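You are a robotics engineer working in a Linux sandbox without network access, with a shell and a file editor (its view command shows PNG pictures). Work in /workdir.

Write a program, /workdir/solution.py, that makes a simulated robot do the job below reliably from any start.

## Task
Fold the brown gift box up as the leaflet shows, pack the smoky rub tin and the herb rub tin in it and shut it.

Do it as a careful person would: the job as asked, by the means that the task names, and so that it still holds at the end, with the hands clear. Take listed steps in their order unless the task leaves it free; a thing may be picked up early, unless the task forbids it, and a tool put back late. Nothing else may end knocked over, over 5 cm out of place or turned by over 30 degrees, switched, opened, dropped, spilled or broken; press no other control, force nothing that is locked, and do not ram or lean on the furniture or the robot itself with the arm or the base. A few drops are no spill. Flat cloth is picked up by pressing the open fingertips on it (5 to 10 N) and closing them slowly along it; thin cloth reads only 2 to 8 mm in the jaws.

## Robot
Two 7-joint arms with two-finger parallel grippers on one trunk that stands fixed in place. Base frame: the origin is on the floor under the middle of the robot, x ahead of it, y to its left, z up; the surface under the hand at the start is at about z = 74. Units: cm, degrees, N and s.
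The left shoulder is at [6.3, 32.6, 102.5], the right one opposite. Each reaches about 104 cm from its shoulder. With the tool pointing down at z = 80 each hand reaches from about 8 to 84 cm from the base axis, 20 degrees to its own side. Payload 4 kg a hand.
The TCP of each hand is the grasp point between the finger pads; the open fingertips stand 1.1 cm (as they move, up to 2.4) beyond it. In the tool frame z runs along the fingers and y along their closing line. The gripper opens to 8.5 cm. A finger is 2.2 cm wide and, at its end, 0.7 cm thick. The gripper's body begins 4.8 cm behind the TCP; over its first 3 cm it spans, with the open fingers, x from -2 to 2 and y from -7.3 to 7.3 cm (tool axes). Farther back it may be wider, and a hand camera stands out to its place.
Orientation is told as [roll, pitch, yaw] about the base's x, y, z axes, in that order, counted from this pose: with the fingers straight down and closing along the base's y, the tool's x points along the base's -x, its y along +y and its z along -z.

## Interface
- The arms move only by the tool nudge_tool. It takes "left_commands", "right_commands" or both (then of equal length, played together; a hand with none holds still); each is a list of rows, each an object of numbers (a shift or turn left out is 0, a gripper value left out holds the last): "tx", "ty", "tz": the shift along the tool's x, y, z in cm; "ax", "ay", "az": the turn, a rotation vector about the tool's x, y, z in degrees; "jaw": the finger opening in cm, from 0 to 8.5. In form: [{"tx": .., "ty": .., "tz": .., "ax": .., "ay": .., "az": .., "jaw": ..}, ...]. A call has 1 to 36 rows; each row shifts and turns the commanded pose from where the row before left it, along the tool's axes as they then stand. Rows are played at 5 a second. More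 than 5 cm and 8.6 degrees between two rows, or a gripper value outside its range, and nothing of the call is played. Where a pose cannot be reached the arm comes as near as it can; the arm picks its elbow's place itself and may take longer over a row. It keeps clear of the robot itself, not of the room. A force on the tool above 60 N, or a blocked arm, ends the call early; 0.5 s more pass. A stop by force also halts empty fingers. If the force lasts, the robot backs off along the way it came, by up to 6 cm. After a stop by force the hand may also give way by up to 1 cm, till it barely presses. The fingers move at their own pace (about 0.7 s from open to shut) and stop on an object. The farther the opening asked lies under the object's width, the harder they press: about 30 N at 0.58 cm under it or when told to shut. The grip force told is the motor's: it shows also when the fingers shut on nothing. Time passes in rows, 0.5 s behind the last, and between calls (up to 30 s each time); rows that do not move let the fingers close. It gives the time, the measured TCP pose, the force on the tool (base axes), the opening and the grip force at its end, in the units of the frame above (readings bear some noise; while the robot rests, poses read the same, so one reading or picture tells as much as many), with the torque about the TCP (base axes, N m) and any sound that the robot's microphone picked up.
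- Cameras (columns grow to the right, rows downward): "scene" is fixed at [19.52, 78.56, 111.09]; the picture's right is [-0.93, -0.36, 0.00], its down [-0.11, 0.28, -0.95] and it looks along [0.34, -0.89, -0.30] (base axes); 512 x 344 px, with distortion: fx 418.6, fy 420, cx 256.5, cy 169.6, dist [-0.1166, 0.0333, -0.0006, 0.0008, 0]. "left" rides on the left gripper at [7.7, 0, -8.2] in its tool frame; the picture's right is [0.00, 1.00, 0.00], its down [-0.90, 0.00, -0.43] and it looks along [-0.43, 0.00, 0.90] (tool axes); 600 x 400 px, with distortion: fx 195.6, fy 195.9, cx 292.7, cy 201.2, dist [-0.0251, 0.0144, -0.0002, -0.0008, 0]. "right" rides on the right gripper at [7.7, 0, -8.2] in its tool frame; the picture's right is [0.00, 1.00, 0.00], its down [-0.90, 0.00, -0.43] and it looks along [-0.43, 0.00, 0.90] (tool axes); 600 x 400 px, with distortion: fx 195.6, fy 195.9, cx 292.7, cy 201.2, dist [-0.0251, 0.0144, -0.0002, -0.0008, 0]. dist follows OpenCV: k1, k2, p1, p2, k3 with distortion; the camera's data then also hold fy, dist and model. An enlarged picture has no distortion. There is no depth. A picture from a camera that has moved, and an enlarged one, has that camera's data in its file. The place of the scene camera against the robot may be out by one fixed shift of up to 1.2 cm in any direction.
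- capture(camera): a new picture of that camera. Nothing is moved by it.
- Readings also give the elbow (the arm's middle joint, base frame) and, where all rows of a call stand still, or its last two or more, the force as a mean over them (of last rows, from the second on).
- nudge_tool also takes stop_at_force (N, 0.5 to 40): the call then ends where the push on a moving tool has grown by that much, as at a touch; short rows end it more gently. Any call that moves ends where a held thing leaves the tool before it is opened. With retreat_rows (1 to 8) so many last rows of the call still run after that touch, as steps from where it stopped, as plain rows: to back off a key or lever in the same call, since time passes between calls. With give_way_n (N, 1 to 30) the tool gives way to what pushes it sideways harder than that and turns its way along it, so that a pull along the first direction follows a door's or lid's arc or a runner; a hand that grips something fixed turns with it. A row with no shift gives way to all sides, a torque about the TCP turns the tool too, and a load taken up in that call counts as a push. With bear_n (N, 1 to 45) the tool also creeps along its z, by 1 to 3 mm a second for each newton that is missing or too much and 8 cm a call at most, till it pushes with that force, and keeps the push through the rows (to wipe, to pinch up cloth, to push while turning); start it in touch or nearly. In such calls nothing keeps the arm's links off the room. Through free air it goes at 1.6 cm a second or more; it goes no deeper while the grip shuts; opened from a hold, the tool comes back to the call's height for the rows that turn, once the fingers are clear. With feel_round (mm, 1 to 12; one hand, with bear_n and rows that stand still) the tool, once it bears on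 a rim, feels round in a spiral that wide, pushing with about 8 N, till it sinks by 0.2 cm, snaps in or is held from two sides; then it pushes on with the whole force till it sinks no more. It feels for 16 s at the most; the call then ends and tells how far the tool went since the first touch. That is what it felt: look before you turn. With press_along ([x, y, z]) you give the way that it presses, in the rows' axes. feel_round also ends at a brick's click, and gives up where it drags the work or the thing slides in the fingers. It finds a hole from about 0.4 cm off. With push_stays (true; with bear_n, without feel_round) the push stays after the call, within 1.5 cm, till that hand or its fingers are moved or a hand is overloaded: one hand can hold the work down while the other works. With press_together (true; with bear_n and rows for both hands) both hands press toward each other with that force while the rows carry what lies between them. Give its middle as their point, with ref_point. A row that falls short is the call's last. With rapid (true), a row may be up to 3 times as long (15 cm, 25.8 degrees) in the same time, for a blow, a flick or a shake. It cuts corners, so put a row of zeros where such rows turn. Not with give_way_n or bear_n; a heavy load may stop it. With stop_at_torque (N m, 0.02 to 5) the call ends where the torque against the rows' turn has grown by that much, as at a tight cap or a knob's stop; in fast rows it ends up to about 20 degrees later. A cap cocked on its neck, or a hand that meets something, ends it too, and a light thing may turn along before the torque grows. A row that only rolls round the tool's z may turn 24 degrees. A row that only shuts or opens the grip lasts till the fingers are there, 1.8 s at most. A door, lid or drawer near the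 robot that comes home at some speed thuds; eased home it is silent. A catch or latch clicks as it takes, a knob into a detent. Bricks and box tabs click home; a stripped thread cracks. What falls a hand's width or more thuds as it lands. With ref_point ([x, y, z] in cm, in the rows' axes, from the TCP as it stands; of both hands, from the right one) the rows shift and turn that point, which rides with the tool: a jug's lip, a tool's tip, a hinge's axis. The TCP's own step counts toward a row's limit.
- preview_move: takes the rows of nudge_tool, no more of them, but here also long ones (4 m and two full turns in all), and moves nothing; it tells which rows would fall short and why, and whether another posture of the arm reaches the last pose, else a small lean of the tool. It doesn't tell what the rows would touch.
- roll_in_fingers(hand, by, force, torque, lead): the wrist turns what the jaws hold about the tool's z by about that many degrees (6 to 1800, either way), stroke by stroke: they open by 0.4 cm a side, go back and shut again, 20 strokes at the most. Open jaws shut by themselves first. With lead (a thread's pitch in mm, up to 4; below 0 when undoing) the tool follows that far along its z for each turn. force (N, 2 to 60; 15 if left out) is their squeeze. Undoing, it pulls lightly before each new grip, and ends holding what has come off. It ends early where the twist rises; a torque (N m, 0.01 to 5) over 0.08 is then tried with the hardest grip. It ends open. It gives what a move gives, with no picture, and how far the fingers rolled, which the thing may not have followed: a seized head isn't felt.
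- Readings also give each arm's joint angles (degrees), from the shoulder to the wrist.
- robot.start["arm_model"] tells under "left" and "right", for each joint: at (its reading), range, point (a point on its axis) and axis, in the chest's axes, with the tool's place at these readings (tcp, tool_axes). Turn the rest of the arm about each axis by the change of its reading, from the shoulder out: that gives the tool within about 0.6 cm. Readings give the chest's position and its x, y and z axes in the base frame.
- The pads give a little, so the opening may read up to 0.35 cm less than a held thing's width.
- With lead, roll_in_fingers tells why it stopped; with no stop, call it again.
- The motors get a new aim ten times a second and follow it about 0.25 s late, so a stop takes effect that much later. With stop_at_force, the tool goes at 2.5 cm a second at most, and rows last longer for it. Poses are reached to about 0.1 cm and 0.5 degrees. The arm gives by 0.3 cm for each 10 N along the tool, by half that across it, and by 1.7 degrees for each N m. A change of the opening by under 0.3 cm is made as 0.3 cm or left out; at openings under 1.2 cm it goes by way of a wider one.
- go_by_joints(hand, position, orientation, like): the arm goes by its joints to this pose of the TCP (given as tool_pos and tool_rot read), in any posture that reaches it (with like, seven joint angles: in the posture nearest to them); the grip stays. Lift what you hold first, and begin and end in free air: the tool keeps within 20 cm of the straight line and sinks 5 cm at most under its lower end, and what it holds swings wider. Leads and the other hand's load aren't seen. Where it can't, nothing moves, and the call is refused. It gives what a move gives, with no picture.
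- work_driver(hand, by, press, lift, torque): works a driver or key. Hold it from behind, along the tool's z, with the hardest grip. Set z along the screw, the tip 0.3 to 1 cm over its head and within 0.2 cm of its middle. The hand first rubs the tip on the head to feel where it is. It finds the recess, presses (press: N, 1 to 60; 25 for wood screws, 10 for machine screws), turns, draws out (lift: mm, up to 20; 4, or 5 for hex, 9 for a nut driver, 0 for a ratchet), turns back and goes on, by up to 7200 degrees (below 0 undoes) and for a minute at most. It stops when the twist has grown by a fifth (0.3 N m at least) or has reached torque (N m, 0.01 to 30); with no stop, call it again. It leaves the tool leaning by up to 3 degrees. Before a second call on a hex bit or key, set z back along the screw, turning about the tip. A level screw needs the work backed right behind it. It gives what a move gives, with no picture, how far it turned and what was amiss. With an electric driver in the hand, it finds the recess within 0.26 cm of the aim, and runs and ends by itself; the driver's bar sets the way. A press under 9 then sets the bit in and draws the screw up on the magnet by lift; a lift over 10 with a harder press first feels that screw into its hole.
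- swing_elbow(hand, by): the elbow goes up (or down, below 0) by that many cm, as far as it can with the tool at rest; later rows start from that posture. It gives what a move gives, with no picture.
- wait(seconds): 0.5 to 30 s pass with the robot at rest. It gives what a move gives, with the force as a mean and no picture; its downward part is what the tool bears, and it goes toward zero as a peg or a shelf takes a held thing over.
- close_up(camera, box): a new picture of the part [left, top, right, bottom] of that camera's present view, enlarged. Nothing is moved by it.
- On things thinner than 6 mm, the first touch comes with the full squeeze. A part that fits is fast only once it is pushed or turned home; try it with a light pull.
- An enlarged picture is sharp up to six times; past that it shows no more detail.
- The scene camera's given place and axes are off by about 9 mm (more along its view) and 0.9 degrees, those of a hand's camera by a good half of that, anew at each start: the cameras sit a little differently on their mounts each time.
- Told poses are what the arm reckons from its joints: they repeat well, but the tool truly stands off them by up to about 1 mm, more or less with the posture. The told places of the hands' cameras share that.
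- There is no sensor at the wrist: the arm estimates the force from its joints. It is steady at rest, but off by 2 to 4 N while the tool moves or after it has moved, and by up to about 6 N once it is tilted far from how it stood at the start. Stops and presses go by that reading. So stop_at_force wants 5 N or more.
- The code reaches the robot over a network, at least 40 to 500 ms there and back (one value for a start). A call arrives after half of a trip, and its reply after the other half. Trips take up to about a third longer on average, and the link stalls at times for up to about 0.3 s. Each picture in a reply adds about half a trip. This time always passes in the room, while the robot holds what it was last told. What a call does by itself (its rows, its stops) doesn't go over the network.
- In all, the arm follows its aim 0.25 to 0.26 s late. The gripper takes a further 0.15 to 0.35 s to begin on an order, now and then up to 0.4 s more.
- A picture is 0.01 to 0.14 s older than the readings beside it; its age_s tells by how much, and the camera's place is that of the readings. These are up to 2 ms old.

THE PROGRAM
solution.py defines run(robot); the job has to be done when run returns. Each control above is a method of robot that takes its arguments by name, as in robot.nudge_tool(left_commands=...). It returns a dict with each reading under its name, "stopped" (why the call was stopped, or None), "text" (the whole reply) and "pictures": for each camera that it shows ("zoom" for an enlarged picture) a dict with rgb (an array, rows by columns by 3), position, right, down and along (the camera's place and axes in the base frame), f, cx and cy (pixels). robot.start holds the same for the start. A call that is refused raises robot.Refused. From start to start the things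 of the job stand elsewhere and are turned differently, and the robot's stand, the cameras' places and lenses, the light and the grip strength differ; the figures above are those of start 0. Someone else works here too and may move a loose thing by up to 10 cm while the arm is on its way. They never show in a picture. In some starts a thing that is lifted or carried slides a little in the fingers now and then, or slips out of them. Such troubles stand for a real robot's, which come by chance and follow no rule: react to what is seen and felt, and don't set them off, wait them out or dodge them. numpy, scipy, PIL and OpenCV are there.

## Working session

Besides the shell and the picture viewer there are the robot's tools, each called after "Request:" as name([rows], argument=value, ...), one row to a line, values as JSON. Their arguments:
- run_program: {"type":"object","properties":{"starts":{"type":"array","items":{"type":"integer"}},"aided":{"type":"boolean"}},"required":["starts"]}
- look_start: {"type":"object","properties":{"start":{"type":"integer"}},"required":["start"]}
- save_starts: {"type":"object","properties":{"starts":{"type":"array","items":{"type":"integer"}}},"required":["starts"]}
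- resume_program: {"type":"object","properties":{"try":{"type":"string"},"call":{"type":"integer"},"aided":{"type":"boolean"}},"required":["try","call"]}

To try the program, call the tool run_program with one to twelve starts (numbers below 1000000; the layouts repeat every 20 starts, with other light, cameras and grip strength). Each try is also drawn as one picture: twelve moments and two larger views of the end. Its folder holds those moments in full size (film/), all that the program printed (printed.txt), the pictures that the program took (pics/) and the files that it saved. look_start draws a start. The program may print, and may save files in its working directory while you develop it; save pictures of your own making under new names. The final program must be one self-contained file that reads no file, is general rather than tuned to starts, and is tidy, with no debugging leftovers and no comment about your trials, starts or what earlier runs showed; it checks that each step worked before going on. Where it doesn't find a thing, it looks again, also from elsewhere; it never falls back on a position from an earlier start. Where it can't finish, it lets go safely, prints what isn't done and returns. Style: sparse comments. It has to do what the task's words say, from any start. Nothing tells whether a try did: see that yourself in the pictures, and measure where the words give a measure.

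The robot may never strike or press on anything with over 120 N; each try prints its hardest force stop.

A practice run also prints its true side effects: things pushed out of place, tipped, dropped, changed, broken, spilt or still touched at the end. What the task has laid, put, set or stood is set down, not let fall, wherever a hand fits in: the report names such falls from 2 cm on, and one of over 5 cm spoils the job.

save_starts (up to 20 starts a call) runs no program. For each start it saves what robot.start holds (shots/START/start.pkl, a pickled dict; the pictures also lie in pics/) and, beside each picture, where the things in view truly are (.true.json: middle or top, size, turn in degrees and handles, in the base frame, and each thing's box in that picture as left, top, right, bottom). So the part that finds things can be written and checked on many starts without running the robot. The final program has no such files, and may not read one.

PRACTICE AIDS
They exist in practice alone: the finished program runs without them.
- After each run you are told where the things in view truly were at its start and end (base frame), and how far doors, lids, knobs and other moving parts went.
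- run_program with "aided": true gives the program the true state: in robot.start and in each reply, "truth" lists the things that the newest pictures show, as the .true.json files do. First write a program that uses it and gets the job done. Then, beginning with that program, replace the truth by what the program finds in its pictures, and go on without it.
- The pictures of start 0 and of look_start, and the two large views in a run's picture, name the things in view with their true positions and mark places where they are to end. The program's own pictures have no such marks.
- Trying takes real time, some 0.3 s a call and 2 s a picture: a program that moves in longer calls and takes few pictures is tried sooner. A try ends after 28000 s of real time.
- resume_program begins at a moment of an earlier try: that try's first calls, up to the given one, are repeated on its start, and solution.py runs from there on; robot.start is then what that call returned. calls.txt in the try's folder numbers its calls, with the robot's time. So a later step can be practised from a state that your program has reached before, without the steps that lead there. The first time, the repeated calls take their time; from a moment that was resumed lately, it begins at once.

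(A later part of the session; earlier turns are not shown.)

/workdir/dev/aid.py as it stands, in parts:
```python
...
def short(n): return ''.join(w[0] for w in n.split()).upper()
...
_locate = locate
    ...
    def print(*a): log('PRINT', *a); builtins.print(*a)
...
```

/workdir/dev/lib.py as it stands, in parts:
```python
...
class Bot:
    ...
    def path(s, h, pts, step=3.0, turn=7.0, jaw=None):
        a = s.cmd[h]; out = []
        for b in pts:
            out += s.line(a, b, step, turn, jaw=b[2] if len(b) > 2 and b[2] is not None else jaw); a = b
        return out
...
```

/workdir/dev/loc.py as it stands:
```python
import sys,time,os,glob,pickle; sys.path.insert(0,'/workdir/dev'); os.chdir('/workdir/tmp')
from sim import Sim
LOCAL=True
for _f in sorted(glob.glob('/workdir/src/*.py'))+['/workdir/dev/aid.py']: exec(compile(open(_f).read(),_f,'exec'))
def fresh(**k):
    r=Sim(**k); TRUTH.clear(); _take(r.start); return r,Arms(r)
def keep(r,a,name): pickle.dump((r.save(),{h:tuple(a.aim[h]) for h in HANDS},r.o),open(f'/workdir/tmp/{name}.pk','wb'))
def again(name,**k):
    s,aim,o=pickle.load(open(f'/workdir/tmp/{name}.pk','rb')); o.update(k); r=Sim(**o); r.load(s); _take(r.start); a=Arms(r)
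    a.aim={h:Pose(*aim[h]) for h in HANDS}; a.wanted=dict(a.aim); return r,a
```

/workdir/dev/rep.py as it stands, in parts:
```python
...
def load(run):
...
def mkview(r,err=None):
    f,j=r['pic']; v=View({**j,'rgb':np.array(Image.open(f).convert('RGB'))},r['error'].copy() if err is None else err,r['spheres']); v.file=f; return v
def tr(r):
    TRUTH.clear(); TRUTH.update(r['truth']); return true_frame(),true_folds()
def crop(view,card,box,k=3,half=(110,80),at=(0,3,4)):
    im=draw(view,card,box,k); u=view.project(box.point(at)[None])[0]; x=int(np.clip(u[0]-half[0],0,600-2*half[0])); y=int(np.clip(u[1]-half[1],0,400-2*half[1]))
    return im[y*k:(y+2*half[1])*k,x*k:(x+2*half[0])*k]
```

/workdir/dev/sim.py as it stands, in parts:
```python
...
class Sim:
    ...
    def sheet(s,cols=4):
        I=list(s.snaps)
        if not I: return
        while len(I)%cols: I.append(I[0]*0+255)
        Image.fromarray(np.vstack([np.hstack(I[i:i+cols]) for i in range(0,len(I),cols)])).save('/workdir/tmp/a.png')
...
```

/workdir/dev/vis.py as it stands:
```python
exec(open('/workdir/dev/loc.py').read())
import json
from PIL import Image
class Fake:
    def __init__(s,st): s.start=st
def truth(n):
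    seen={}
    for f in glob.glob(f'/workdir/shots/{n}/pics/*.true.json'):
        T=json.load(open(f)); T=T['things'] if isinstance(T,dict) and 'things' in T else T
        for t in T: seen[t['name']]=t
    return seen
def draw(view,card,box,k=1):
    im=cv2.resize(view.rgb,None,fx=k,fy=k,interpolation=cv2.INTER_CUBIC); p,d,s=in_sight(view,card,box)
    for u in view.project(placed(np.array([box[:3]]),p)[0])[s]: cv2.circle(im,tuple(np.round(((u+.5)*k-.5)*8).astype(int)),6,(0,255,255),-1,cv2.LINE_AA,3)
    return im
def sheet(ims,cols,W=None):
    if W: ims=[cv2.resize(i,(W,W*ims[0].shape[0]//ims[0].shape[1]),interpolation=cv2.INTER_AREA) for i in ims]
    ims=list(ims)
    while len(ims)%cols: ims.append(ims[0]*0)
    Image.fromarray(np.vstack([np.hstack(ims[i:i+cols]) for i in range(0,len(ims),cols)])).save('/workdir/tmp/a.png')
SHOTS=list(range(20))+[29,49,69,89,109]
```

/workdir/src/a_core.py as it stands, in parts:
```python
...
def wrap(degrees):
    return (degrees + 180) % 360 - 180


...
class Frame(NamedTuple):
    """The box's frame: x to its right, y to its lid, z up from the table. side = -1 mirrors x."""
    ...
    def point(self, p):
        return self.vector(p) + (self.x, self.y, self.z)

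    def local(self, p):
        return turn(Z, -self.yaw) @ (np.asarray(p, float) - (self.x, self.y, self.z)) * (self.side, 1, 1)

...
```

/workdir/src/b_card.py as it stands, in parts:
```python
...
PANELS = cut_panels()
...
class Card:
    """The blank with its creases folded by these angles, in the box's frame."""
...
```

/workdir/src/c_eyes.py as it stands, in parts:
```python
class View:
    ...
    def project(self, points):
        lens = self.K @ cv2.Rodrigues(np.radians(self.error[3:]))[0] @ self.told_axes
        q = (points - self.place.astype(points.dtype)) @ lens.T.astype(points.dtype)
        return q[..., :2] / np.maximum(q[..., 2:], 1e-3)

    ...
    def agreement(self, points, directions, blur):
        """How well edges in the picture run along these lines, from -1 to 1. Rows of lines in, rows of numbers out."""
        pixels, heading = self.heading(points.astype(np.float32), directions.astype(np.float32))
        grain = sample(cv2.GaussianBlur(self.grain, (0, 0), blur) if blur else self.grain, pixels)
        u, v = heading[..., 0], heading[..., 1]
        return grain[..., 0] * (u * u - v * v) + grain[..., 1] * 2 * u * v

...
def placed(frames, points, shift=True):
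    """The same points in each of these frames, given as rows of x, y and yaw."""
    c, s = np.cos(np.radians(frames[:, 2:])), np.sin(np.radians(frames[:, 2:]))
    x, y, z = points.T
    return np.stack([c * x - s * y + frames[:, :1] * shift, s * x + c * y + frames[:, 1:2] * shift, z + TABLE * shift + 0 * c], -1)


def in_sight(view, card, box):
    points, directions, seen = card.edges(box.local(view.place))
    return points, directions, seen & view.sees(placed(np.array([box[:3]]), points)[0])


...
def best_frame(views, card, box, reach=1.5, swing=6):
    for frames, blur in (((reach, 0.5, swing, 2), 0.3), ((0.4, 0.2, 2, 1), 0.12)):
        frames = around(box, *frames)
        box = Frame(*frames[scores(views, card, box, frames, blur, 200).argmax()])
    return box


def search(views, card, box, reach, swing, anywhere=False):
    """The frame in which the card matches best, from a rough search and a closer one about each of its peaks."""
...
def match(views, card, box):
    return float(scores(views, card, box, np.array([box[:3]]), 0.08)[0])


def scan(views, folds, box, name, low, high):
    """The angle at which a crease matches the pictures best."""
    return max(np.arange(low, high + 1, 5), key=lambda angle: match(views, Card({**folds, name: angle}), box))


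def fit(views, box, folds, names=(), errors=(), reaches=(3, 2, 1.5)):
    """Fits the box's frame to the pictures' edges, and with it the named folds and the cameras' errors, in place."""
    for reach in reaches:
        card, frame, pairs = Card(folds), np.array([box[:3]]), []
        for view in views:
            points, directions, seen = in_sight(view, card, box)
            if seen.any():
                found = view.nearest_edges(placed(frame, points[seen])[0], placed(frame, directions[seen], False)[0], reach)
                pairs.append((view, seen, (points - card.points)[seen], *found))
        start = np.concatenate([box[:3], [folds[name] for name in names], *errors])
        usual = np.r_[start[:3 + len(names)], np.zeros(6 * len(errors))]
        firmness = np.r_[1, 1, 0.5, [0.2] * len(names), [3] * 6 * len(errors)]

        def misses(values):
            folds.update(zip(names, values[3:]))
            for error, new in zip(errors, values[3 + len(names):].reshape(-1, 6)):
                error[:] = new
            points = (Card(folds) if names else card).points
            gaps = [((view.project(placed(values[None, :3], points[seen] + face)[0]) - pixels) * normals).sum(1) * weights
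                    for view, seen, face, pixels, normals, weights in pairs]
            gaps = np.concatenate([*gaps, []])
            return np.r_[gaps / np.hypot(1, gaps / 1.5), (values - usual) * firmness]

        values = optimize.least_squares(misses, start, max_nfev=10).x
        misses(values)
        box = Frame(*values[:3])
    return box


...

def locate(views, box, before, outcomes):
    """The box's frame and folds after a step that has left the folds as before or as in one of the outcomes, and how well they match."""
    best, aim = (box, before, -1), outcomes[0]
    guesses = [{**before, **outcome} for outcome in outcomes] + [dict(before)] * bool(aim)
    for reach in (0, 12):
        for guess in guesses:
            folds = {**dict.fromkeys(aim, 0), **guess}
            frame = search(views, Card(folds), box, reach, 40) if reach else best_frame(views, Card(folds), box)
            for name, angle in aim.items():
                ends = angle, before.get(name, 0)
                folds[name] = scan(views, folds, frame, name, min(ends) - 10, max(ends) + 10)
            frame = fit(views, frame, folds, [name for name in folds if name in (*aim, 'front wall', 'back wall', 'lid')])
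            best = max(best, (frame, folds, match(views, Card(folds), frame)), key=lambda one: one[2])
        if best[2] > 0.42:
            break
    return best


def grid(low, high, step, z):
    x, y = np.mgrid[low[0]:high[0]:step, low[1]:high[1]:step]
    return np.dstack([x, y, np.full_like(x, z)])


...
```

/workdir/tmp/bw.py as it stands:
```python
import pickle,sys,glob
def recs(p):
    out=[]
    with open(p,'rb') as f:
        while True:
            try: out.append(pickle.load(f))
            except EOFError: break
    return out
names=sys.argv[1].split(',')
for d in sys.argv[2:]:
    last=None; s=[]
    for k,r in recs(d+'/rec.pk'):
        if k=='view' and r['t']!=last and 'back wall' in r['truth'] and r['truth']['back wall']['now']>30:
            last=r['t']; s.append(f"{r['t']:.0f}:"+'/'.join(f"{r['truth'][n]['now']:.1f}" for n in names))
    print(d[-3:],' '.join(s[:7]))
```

```bash
cd /workdir; cat dev/rep.py tmp/r2.py | cut -c1-240; sed -n 12,21p dev/vis.py | cut -c1-240; awk '/foldear4/{n++} n>=2' runs/039_start143/log.txt | grep -E "foldear[124]|raisside|roll|lock" | head -32 | cut -c1-130
```

```text
"""Replays recorded looks."""
exec(open('/workdir/dev/vis.py').read())
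from resume import recs
def load(run):
    d=f'/workdir/runs/{run}'; P={}
    for f in sorted(glob.glob(d+'/pics/*_left.json')+glob.glob(d+'/pics/*_right.json')):
        j=json.load(open(f)); P.setdefault(tuple(np.round(j['position'],2)),[]).append((f[:-5]+'.png',j))
    V={}; out=[]; used={}
    for k,r in recs(d+'/rec.pk'):
        if k=='view':
            key_=min(P,key=lambda q:math.dist(q,r['key'])); i=used[key_]=used.get(key_,-1)+1
            r['pic']=P[key_][min(i,len(P[key_])-1)]; V[r['key']]=r
        if k=='locate': r['vs']=[V[q] for q in r['views']]; r['truth']=r['vs'][-1]['truth']; r['t']=r['vs'][-1]['t']
        out.append((k,r))
    return out
def mkview(r,err=None):
    f,j=r['pic']; v=View({**j,'rgb':np.array(Image.open(f).convert('RGB'))},r['error'].copy() if err is None else err,r['spheres']); v.file=f; return v
def tr(r):
    TRUTH.clear(); TRUTH.update(r['truth']); return true_frame(),true_folds()
def crop(view,card,box,k=3,half=(110,80),at=(0,3,4)):
    im=draw(view,card,box,k); u=view.project(box.point(at)[None])[0]; x=int(np.clip(u[0]-half[0],0,600-2*half[0])); y=int(np.clip(u[1]-half[1],0,400-2*half[1]))
    return im[y*k:(y+2*half[1])*k,x*k:(x+2*half[0])*k]
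exec(open('/workdir/dev/rep.py').read())
for run in sys.argv[1:]:
  for r in [r for k,r in load(run) if k=='locate']:
    V=[mkview(v) for v in r['vs']]; T,F=tr(r); ex=r['expected']
    if isinstance(ex,dict): ex=[ex]+([at_side('right',s) for s in SPRUNG] if 'right outer wall' in ex else [])
    t=time.time(); b,f,q=_locate(V,Frame(*r['box']),r['before'],ex); d=T.local(b.point((0,0,0)))
    print(run[-3:],round(r['t']),f'q{q:.2f}/{match(V,Card(F),T):.2f} {time.time()-t:.0f}s',np.round(d[:2],2),round(wrap(b.yaw-T.yaw),1),*[f'{short(n)}={f.get(n,0):.0f}/{F[n]:.0f}' for n in F if abs(f.get(n,0)-F[n])>5])
def draw(view,card,box,k=1):
    im=cv2.resize(view.rgb,None,fx=k,fy=k,interpolation=cv2.INTER_CUBIC); p,d,s=in_sight(view,card,box)
    for u in view.project(placed(np.array([box[:3]]),p)[0])[s]: cv2.circle(im,tuple(np.round(((u+.5)*k-.5)*8).astype(int)),6,(0,255,255),-1,cv2.LINE_AA,3)
    return im
def sheet(ims,cols,W=None):
    if W: ims=[cv2.resize(i,(W,W*ims[0].shape[0]//ims[0].shape[1]),interpolation=cv2.INTER_AREA) for i in ims]
    ims=list(ims)
    while len(ims)%cols: ims.append(ims[0]*0)
    Image.fromarray(np.vstack([np.hstack(ims[i:i+cols]) for i in range(0,len(ims),cols)])).save('/workdir/tmp/a.png')
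SHOTS=list(range(20))+[29,49,69,89,109]
foldear4 410s LFE=100 
foldear1 456s BW=82 box(42.1,-5.1,0.0) -96 t0 R:w0.00 
foldear2 460s BW=90 RBE=54 
foldear4 474s RBE=94 L:F3,-3,10 
foldear1 503s box(41.8,-4.9,0.0) -96 t0 L:F5,1,24 R:q4=145 
foldear2 506s RFE=59 
foldear4 520s RFE=95 
raisside1 561s BW=82 FW=78 LOW=9 box(41.2,-4.7,1.8) -96 t11 L:F0,-1,1 
raisside2 563s  
raisside1 566s ROW=72 RWT=1 RIW=1 R:q4=139 
raisside1 572s ROW=88 RWT=3 R:q4=141 
rollinnewall1 576s ROW=91 RWT=78 RIW=11 R:w4.77 q4=140 
rollinnewall2 579s RWT=89 RIW=61 R:w3.08 
lockinnewall1 581s BW=84 RFE=93 RBE=91 RIW=67 R:w2.64 
lockinnewall2 584s RFE=90 LOW=3 RWT=67 RIW=112 box(41.4,-5.1,0.6) -96 t4 L:e0.8 R:F2,-1,-10 w1.04 
lockinnewall3 586s LOW=1 RWT=80 RIW=100 box(41.4,-4.7,-0.1) -95 t0 R:F0,-5,19 e0.8 click
lockinnewall4 588s BW=88 R:F1,1,2 w2.96 click
lockinnewall5 590s  click
raisside1 636s box(41.3,-5.1,2.2) -96 t12 L:w0.00 R:F0,3,2 q4=142 
raisside2 638s  R:q4=142 
raisside1 642s FW=88 LOW=71 LWT=1 LIW=1 box(41.3,-4.9,0.2) -96 t3 R:q4=138 
raisside1 647s LOW=89 LWT=3 R:e0.6 
rollinnewall1 651s LWT=79 LIW=10 L:w4.81 R:e0.6 
rollinnewall2 654s LWT=99 LIW=51 LFE=94 L:w3.08 R:e0.6 
lockinnewall1 655s LIW=56 L:w2.75 R:e0.6 
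lockinnewall2 658s LBE=90 FW=90 LWT=70 LIW=110 LFE=90 box(41.6,-4.7,0.5) -96 t3 L:F0,3,-10 w1.04 R:e0.8 
lockinnewall3 660s LWT=80 LIW=100 box(41.7,-5.0,-0.1) -97 t0 L:F-5,6,23 e1.2 R:e0.6 click
lockinnewall4 662s  L:F1,0,2 w2.96 R:F3,3,5 click
lockinnewall5 664s  R:F2,2,12 click
```

```bash
cd /workdir; cat > tmp/bw2.py <<'E'
exec(open('tmp/bw.py').read().split('names=')[0])
for d in sys.argv[1:]:
    last=None
    for k,r in recs(d+'/rec.pk'):
        if k=='view' and 'right outer wall' in r['truth']:
            T=r['truth']; g=lambda n:T[n]['now']
            if g('right outer wall')>30: break
            last=[round(g(n),1) for n in ('back wall','lid','left back ear','right back ear','left front ear','right front ear')]
    print(d[-3:],last)
E
python3 tmp/bw2.py runs/039_start*; for s in 140 142 145 147 154 155; do awk '/raisside1/{n++} n>=1' runs/039_start$s/log.txt | grep -E "roll|lock" | head -6 | sed -E 's/[0-9]+s //; s/ box\([^)]*\) -?[0-9]+ t[0-9]+//; s/ [LR]:.*(click)/ click/; s/ [LR]:.*//; s/innewall//' | tr '\n' ';'; echo; done
```

```text
roll1 ROW=90 RWT=81 RIW=11;roll2 RBE=90 RFE=93 RWT=91 RIW=58;lock1 RFE=90 RIW=66;lock2 RWT=70 RIW=109;lock3 RWT=80 RIW=100 click;lock4 BW=88 click;
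roll1 ROW=91 RWT=79 RIW=10;roll2 RFE=90 RBE=90 ROW=89 RWT=96 RIW=54;lock1 RIW=60;lock2 LOW=3 RWT=69 RIW=109;lock3 LOW=1 BW=88 RWT=82 RIW=98 click;lock4  click;
roll1 RIW=10 RWT=81 ROW=91 RFE=98;roll2 RBE=91 RIW=64 RWT=89 RFE=94;lock1 RBE=90 RIW=68 ROW=89 RFE=91;lock2 RIW=110 RWT=69 LOW=3;lock3 RIW=100 RWT=81 BW=84 LOW=1 click;lock4 BW=88 click;
roll1 RIW=10 RWT=76 ROW=91 RFE=102;roll2 RIW=58 RWT=89 RFE=97;lock1 RBE=94 RIW=70 RFE=95;lock2 RBE=90 RIW=110 RWT=70 FW=91 RFE=90;lock3 RIW=108 RWT=72 FW=89;lock4 BW=88 RIW=95 RWT=85 click;
roll1 ROW=91 RWT=81 RIW=10;roll2 RBE=94 RWT=87 RIW=62;lock1 RBE=90 BW=83 RWT=90 RIW=72 RFE=92;lock2 RWT=68 RIW=112 RFE=90;lock3;lock4 RWT=72 RIW=108;
roll1 RIW=11 RWT=76 ROW=91;roll2 RIW=57 RBE=89 RWT=91 ROW=89 RFE=93 BW=84;lock1 RIW=64 RFE=89;lock2 RIW=110 FW=91 RWT=70;lock3 RIW=100 RWT=80 click;lock4 RIW=98 BW=88 click;Traceback (most recent call last):
  File "/workdir/tmp/bw2.py", line 8, in <module>
    last=[round(g(n),1) for n in ('back wall','lid','left back ear','right back ear','left front ear','right front ear')]
                ~^^^
  File "/workdir/tmp/bw2.py", line 6, in <lambda>
    T=r['truth']; g=lambda n:T[n]['now']
                             ~^^^
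KeyError: 'left back ear'
```

```bash
cd /workdir; cat > tmp/r3.py <<'E'
exec(open('/workdir/dev/rep.py').read())
ims=[]
for run,t in (('039_start140',430),('039_start154',577)):
    r=min([r for k,r in load(run) if k=='locate'],key=lambda r:abs(r['t']-t)); V=[mkview(v) for v in r['vs']]; T,F=tr(r)
    for v in V: ims.append(crop(v,Card(F),T,3,(90,70)))
sheet(ims,2)
E
python3 tmp/r3.py
```

```text
(no output)
```

View /workdir/tmp/a.png

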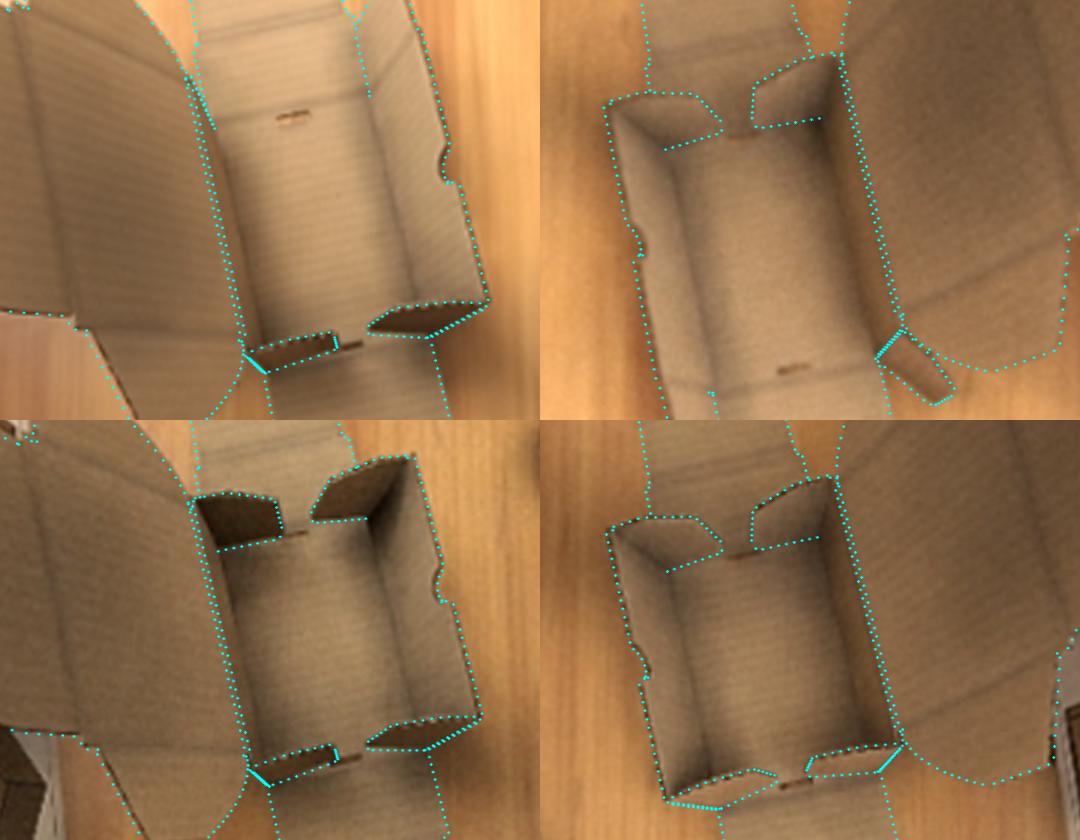

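```bash
cd /workdir; awk '/raisside1/{n++} n>=1' runs/039_start154/log.txt | grep -E "lock" | head -8 | cut -c1-130; grep -c "heard click" runs/039_start*/log.txt | tr '\n' ' '; python3 - <<'E'
import sys; sys.path.insert(0,'/workdir/dev'); from sub import sub
s=open('/workdir/src/c_eyes.py').read()
a=s.index('def scan('); b=s.index('def fit(')
s=s[:a]+'''def evidence(views, card, box):
    """Edges that show speak for a guess and missing ones against it. Each spot of a picture counts once."""
    frame, total = np.array([box[:3]]), 0.0
    for view in views:
        points, directions, seen = in_sight(view, card, box)
        points, directions = placed(frame, points[seen]), placed(frame, directions[seen], False)
        if seen.any():
            pixels = view.project(points[0])
            crowd = spatial.cKDTree(pixels).query_ball_point(pixels, 1.8, return_length=True)
            total += ((view.agreement(points, directions, 0.6)[0] - 0.25) / crowd).sum()
    return total


def scan(views, folds, box, name, low, high):
    """The angle at which a crease matches the pictures best. It takes some evidence to leave the one that is guessed."""
    angles = [folds[name], *np.arange(low, high + 1, 4)]
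    return max(angles, key=lambda angle: evidence(views, Card({**folds, name: angle}), box) - min(abs(angle - folds[name]) / 8, 4))


'''+s[b:]
a=s.index('def locate('); b=s.index('def grid(')
s=s[:a]+'''def locate(views, box, before, outcomes):
    """The box's frame and folds after a step that has left the folds as before or as in one of the outcomes, and how well they match."""
    found, aim = [], outcomes[0]
    names = [name for name in PANELS if name in aim or name in before and name in ('front wall', 'back wall', 'lid')]
    for reach in (0, 12):
        for outcome in [*outcomes, {}] if aim else [{}]:
            folds = {**dict.fromkeys(aim, 0), **before, **outcome}
            frame = search(views, Card(folds), box, reach, 40) if reach else best_frame(views, Card(folds), box)
            for name in names:
                ends = folds[name], aim.get(name, folds[name]), before.get(name, 0)
                folds[name] = scan(views, folds, frame, name, min(ends) - 12, max(ends) + 12)
            frame = fit(views, frame, folds, names)
            found.append((evidence(views, Card(folds), frame) + 3 * (outcome is aim), frame, folds))
        _, frame, folds = max(found, key=lambda one: one[0])
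        quality = match(views, Card(folds), frame)
        if quality > 0.42:
            break
    return frame, folds, quality


'''+s[b:]
open('/workdir/src/c_eyes.py','w').write(s)
E
cat > dev/ev.py <<'E'
"""Replays the recorded looks of these runs and prints those that are off."""
exec(open('/workdir/dev/rep.py').read())
from multiprocessing import Pool
def one(run):
    out=[]; n=0; cpu=0; qs=[]
    for r in [r for k,r in load(run) if k=='locate']:
        ex=r['expected']
        if ONLY and not any(o in k for o in ONLY for k in ex[0]): continue
        V=[mkview(v) for v in r['vs']]; T,F=tr(r); t=time.process_time(); b,f,q=_locate(V,Frame(*r['box']),r['before'],ex); cpu+=time.process_time()-t; n+=1; d=T.local(b.point((0,0,0))); qs.append(q)
        locked=lambda k:F.get(k.split()[0]+' outer wall',0)>82 and ('ear' in k or 'top' in k or 'inner' in k)
        wrong=[k for k in F if (k in ex[0] or k in ('front wall','back wall','lid')) and abs(f.get(k,0)-F[k])>(5 if k=='back wall' else 12 if 'ear' in k or 'top' in k or 'inner' in k else 7) and not locked(k)]
        if wrong or np.abs(d[:2]).max()>0.3 or abs(wrap(b.yaw-T.yaw))>1.5 or q<.4:
            out.append(' '.join([run[1:3]+'_'+run[-3:],str(round(r['t'])),f'q{q:.2f}/{match(V,Card(F),T):.2f}',str(np.round(d[:2],2)),str(round(wrap(b.yaw-T.yaw),1)),*[f'{short(k)}={f.get(k,0):.0f}/{F[k]:.0f}' for k in wrong]]))
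    return out,n,cpu,qs
ONLY=[a[1:] for a in sys.argv[1:] if a[0]=='+']
if __name__=='__main__':
    cv2.setNumThreads(1)
    with Pool(2) as p: R=p.map(one,[os.path.basename(a) for a in sys.argv[1:] if a[0]!='+'],1)
    for o in R: print(*o[0],sep='\n') if o[0] else 0
    print(sum(o[1] for o in R),'looks',round(sum(o[2] for o in R)/sum(o[1] for o in R),1),'cpu each; least q',np.round(np.sort(np.concatenate([o[3] for o in R]))[:5],2))
E
export OMP_NUM_THREADS=1 OPENBLAS_NUM_THREADS=1; time python3 dev/ev.py runs/039_start* 2>&1 | tail -40
```

```text
lockinnewall1 623s RBE=90 BW=83 RWT=90 RIW=72 RFE=92 R:w2.33 
lockinnewall2 626s RWT=68 RIW=112 RFE=90 box(50.5,-4.9,0.6) -77 t3 L:F-2,-1,16 e0.8 R:F1,-2,-14 w0.96 e0.6 
lockinnewall3 629s box(50.5,-4.6,0.0) -77 t1 R:F1,-4,15 e1.1 
lockinnewall4 630s RWT=72 RIW=108 R:F-7,-9,31 e1.7 
lockinnewall5 631s RWT=82 RIW=99 L:F-1,-3,10 R:F-8,-8,37 e2.0 click
lockinnewall6 635s BW=88 RIW=96 box(50.3,-4.9,0.0) -77 t0 R:F0,-1,1 w3.04 click
lockinnewall7 636s  click
lockinnewall1 711s LIW=58 LBE=93 L:w2.67 
runs/039_start140/log.txt:2 runs/039_start141/log.txt:0 runs/039_start142/log.txt:2 runs/039_start143/log.txt:2 runs/039_start145/log.txt:2 runs/039_start147/log.txt:2 runs/039_start154/log.txt:2 runs/039_start155/log.txt:2 39_142 314 q0.53/0.49 [0.09 0.05] 0.5 LBE=1/-40
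39_143 873 q0.59/0.54 [0.01 0.44] 0.2
124 looks 1.9 cpu each; least q [0.5  0.53 0.53 0.54 0.54]
real	2m8.238s
user	3m56.531s
sys	0m0.847s
```

```bash
cd /workdir; ls; wc -l src/*.py; cat src/a_core.py
```

```text
dev
pics
runs
shots
solution.py
src
start0
tmp
  308 src/a_core.py
   83 src/b_card.py
  252 src/c_eyes.py
  139 src/d_moves.py
  101 src/e_sides.py
  155 src/f_lid.py
  155 src/g_plan.py
  378 src/h_job.py
 1571 total
"""Folds the gift box as its leaflet shows, packs the two rub tins and shuts it."""
import itertools
import math
import re
from typing import NamedTuple

import cv2
import numpy as np
from scipy import ndimage, optimize, spatial
from scipy.spatial.transform import Rotation

HANDS = ('left', 'right')
SIDE = {'left': -1, 'right': 1}
OTHER = {'left': 'right', 'right': 'left'}
X, Y, Z = np.eye(3)
DOWN = np.diag([-1.0, 1.0, -1.0])
TABLE = 74.0
CARD = 0.3
PAD = 0.75
OPEN = 8.5
JAW_STEP = 0.31
FAST, EASY, SLOW, CREEP = 4.0, 1.5, 0.7, 0.35  # cm a row


class Failed(Exception):
    pass


def sin(degrees):
    return math.sin(math.radians(degrees))


def cos(degrees):
    return math.cos(math.radians(degrees))


def unit(v):
    return np.asarray(v, float) / np.linalg.norm(v)


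def turn(axis, degrees):
    return cv2.Rodrigues(unit(axis) * math.radians(degrees))[0]


def rotvec(R):
    return Rotation.from_matrix(R).as_rotvec()


def wrap(degrees):
    return (degrees + 180) % 360 - 180


def finger_length(jaw):
    return float(np.interp(jaw, [0, 2, 4, 6, 7.5, 8.5], [2.36, 2.36, 2.21, 1.86, 1.46, 1.08]))


class Pose(NamedTuple):
    """A hand's pose, by the point midway between its fingertips, and the pace of the way there."""
    tip: np.ndarray
    R: np.ndarray
    jaw: float
    step: float = FAST

    @property
    def tcp(self):
        return self.tip - self.R[:, 2] * finger_length(self.jaw)

    def but(self, shift=0, **changes):
        return self._replace(tip=self.tip + shift, **changes)

    def backed(self, by, **changes):
        return self.but(-self.R[:, 2] * by, **changes)


class Frame(NamedTuple):
    """The box's frame: x to its right, y to its lid, z up from the table. side = -1 mirrors x."""
    x: float
    y: float
    yaw: float
    z: float = TABLE
    side: int = 1

    def of(self, hand):
        return self._replace(side=SIDE[hand])

    def vector(self, v):
        return turn(Z, self.yaw) @ (np.asarray(v, float) * (self.side, 1, 1))

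    def point(self, p):
        return self.vector(p) + (self.x, self.y, self.z)

    def local(self, p):
        return turn(Z, -self.yaw) @ (np.asarray(p, float) - (self.x, self.y, self.z)) * (self.side, 1, 1)

    def pose(self, tip, up, camera, jaw, step=FAST):
        """up runs from the fingertips to the wrist; camera is the side that the camera stands on."""
        z = -unit(self.vector(up))
        y = unit(np.cross(z, self.vector(camera)))
        return Pose(self.point(tip), np.column_stack([np.cross(y, z), y, z]), jaw, step)


def blend(a, b, t):
    return Pose(a.tip + (b.tip - a.tip) * t, a.R @ cv2.Rodrigues(rotvec(a.R.T @ b.R) * t)[0], a.jaw + (b.jaw - a.jaw) * t, b.step)


def between(a, b):
    """Rows from a to b at b's pace."""
    length = max(np.linalg.norm(b.tip - a.tip), np.linalg.norm(b.tcp - a.tcp), abs(b.jaw - a.jaw) / 2)
    swing = np.degrees(np.linalg.norm(rotvec(a.R.T @ b.R)))
    n = max(1, math.ceil(length / b.step - 0.01), math.ceil(swing / np.clip(7 * b.step, 3, 8.4) - 0.01))
    return [blend(a, b, t) for t in np.arange(1, n + 1) / n]


def rows_along(start, waypoints):
    rows = []
    for pose in waypoints:
        rows += between(rows[-1] if rows else start, pose)
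    return rows


def hand_spheres(pose):
    """Centres and radii of spheres that cover a hand."""
    parts = [(0, 0, -10, 4), (0, 0, -15, 4.4), (0, 0, -22, 4.6), (0, 0, -30, 4.6), (7.9, 0, -11.9, 2.3), (-5.2, 0, -12.4, 2.4)]
    for s in (-1, 1):
        half = pose.jaw / 2
        parts += [(0, s * (half + 0.4), -1, 1.2), (0, s * (half + 1.5), -4.6, 1.6), (0, s * (4.8 + half / 4), -8.8, 1.6), (6, 3 * s, -18.4, 2.3)]
    parts = np.array(parts)
    return pose.tip + parts[:, :3] @ pose.R.T, parts[:, 3]


def joined(*parts):
    return [np.concatenate(column) for column in zip(*parts)]


def clearance(some, others):
    (p, r), (q, s) = some, others
    return float((np.linalg.norm(p[:, None] - q, axis=2) - r[:, None] - s).min())


class Linkage:
    """One arm's joints, to tell which poses it reaches and in what posture."""
    EASY_POSTURE = np.array([-8, 30, -42, 82, 20, 76, 145.0])

    def __init__(self, model, chest):
        self.at, self.limits = np.array(model['at']), np.array(model['range'])
        self.points, self.axes = np.array(model['point']) + chest, np.array([unit(a) for a in model['axis']])
        self.tcp, self.R = np.array(model['tcp']) + chest, np.array(model['tool_axes']).T
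        self.handedness = np.sign(self.axes[6] @ self.R[:, 2])

    def forward(self, q):
        R, t, points, axes = np.eye(3), np.zeros(3), [], []
        for p, a, angle in zip(self.points, self.axes, q - self.at):
            points.append(R @ p + t)
            axes.append(R @ a)
            M = turn(a, angle)
            t, R = t + R @ (p - M @ p), R @ M
        return R @ self.tcp + t, R @ self.R, np.array(points), np.array(axes)

    def solve(self, pose, q=None):
        """Joint angles for a pose, reached from q or afresh, and the degrees that are left to the nearest limit."""
        fresh = q is None
        q = (self.EASY_POSTURE if fresh else q).copy()
        for _ in range(60):
            tcp, R, points, axes = self.forward(q)
            error = np.r_[(pose.tcp - tcp) / 30, rotvec(pose.R @ R.T)]
            if np.linalg.norm(error) < 0.003:
                break
            J = np.r_[np.cross(axes, tcp - points).T / 30, axes.T]
            change = np.degrees(J.T @ np.linalg.solve(J @ J.T + 0.002 * np.eye(6), error))
            q += change * min(1, 20 / np.abs(change[:6]).max())
        else:
            return q, -100.0
        if fresh and q[5] < 0:
            q = self.solve(pose, np.r_[q[:4], wrap(q[4] + 180), -q[5], q[6] + 180])[0]
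        if fresh:
            q[6] = wrap(q[6])
        room = np.minimum(q - self.limits[:, 0], self.limits[:, 1] - q)
        room[3] = min(room[3], q[3] - 20)
        return q, float(room.min())

    def spheres(self, q):
        joints = self.forward(q)[2]
        return np.concatenate([np.linspace(joints[i], joints[i + 2], 8) for i in (1, 3)]), np.full(16, 5.5)

    def room(self, poses):
        q, least = None, math.inf
        for pose in poses:
            q, room = self.solve(pose, q)
            least = min(least, room)
        return least


class Arms:
    def __init__(self, robot):
        self.robot = robot
        self.reading = robot.start
        self.linkage = {hand: Linkage(robot.start['arm_model'][hand], robot.start['chest position']) for hand in HANDS}
        self.aim = {hand: self.measured(hand) for hand in HANDS}
        self.wanted = dict(self.aim)
        self.jaw = dict.fromkeys(HANDS, math.inf)
        self.heard = ''

    def measured(self, hand, jaw=None):
        R = Rotation.from_euler('xyz', self.reading[hand + '_tool_rot'], degrees=True).as_matrix() @ DOWN
        jaw = float(np.clip(self.width(hand), 0, OPEN)) if jaw is None else jaw
        return Pose(np.array(self.reading[hand + '_tool_pos']) + R[:, 2] * finger_length(jaw), R, jaw)

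    def width(self, hand):
        return self.reading[hand + '_grip_width']

    def force(self, hand):
        return np.array(self.reading[hand + '_ft_force'])

    def spheres(self):
        """Centres and radii of spheres that cover both arms."""
        return joined(*[hand_spheres(self.measured(hand)) for hand in HANDS],
                      *[self.linkage[hand].spheres(np.array(self.reading[hand + '_joint angles'])) for hand in HANDS])

    def note(self, reply):
        self.reading = reply
        self.heard += str(reply.get('heard', ''))

    def commands(self, hand, rows):
        last, commands = self.aim[hand], []
        jaws = [0.0 if pose.jaw < JAW_STEP else round(min(float(pose.jaw), OPEN), 3) for pose in rows]
        for pose, jaw in zip(rows, jaws):
            values = [*last.R.T @ (pose.tcp - last.tcp), *np.degrees(rotvec(last.R.T @ pose.R))]
            commands.append({key: round(float(v), 4) for key, v in zip(('tx', 'ty', 'tz', 'ax', 'ay', 'az'), values)})
            jaw = jaws[-1] if abs(jaw - jaws[-1]) < JAW_STEP else jaw
            if abs(jaw - self.jaw[hand]) >= JAW_STEP:
                commands[-1]['jaw'] = self.jaw[hand] = jaw
            last = pose
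        return commands

    def move(self, paths, stop_at_force=None):
        """Plays the hands' waypoints together. Returns False if a touch ended the move."""
        rows = {hand: rows_along(self.aim[hand], path) for hand, path in paths.items()}
        self.wanted.update({hand: path[-1] for hand, path in paths.items()})
        options = {'stop_at_force': stop_at_force} if stop_at_force else {}
        for _ in range(40):
            for hand in HANDS:
                if not rows.get(hand) and self.aim[hand] is not self.wanted[hand]:
                    rows[hand] = between(self.aim[hand], self.wanted[hand])
            rows = {hand: r for hand, r in rows.items() if r}
            if not rows:
                return True
            n = min(36, max(map(len, rows.values())))
            batch = {hand: (r + r[-1:] * n)[:n] for hand, r in rows.items()}
            self.note(self.robot.nudge_tool(**{hand + '_commands': self.commands(hand, r) for hand, r in batch.items()}, **options))
            short = {key.split()[0]: text for key, text in self.reading.items() if 'out of reach' in key}
            stop = self.reading['stopped'] or ' '.join(short.values())
            if not stop:
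                for hand in batch:
                    rows[hand] = rows[hand][n:]
                    self.aim[hand] = batch[hand][-1] if rows[hand] else self.wanted[hand]
                continue
            # A stop sets both hands' aims to where they stand.
            self.jaw.update(dict.fromkeys(batch, math.inf))
            row = min(int(re.search(r'row (\d+)|$', stop).group(1) or n), n) - 1
            for hand in HANDS:
                self.aim[hand] = self.measured(hand, batch[hand][row].jaw if hand in batch else self.aim[hand].jaw)
            near = short and all(math.dist(self.aim[hand].tip, batch[hand][row].tip) < 4 for hand in short if hand in batch)
            if not near and 'left the tool' not in stop:
                self.wanted.update({hand: self.aim[hand] for hand in paths})
                if stop_at_force and not short:
                    return False
                raise Failed('the arm was stopped: ' + stop)
            rows = {hand: rows_along(self.aim[hand], r[row + 1:] if near else r[min(row, len(r) - 1):]) for hand, r in rows.items()}
            self.wanted.update({hand: self.aim[hand] for hand in short if not rows.get(hand)})
        raise Failed('the arm kept stopping')

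    def wait(self, seconds):
        self.note(self.robot.wait(seconds=seconds))

    def go(self, hand, *waypoints, **options):
        return self.move({hand: waypoints}, **options)

    def rise(self, hand, height):
        here = self.aim[hand]
        if here.tip[2] < TABLE + height - 0.1:
            self.go(hand, here.but(Z * (TABLE + height - here.tip[2]), step=FAST))

    def travel(self, hand, pose, height=14, slack=100):
        """Goes through free air to a pose by way of this height over the table, in an easy posture and with the wrist unwound."""
        if math.dist(self.measured(hand).tcp, self.aim[hand].tcp) > 1:
            self.aim[hand] = self.wanted[hand] = self.measured(hand, self.aim[hand].jaw)
        linkage, over = self.linkage[hand], pose.but(Z * max(0, TABLE + height - pose.tip[2]), step=FAST)
        self.rise(hand, height)
        easy, q = linkage.solve(over)[0], np.array(self.reading[hand + '_joint angles'])
        for row in between(self.aim[hand], over):
            q = linkage.solve(row, q)[0]
        if np.abs(q - easy)[:6].max() > slack and self.swing(hand, over, easy):
            return self.go(hand, self.aim[hand].but(jaw=pose.jaw), pose)
        spin = (wrap(q[6]) - q[6]) * linkage.handedness
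        way = [blend(self.aim[hand], over, t) for t in (1 / 3, 2 / 3, 1)]
        return self.go(hand, *[p.but(R=p.R @ turn(Z, spin * (i + 1) / 3)) for i, p in enumerate(way)], pose)

    def swing(self, hand, pose, posture):
        """Goes by the joints to this posture, over the pose. Returns False if the arm finds no way."""
        self.rise(hand, max(pose.tip[2] - TABLE, 20))
        pose = pose.but(Z * max(0, TABLE + 20 - pose.tip[2]), jaw=self.aim[hand].jaw)
        angles = Rotation.from_matrix(pose.R @ DOWN).as_euler('xyz', degrees=True)
        try:
            self.note(self.robot.go_by_joints(hand=hand, position=pose.tcp.tolist(), orientation=angles.tolist(), like=posture.tolist()))
        except self.robot.Refused:
            return False
        self.aim[hand] = self.wanted[hand] = self.measured(hand, pose.jaw)
        return True
```

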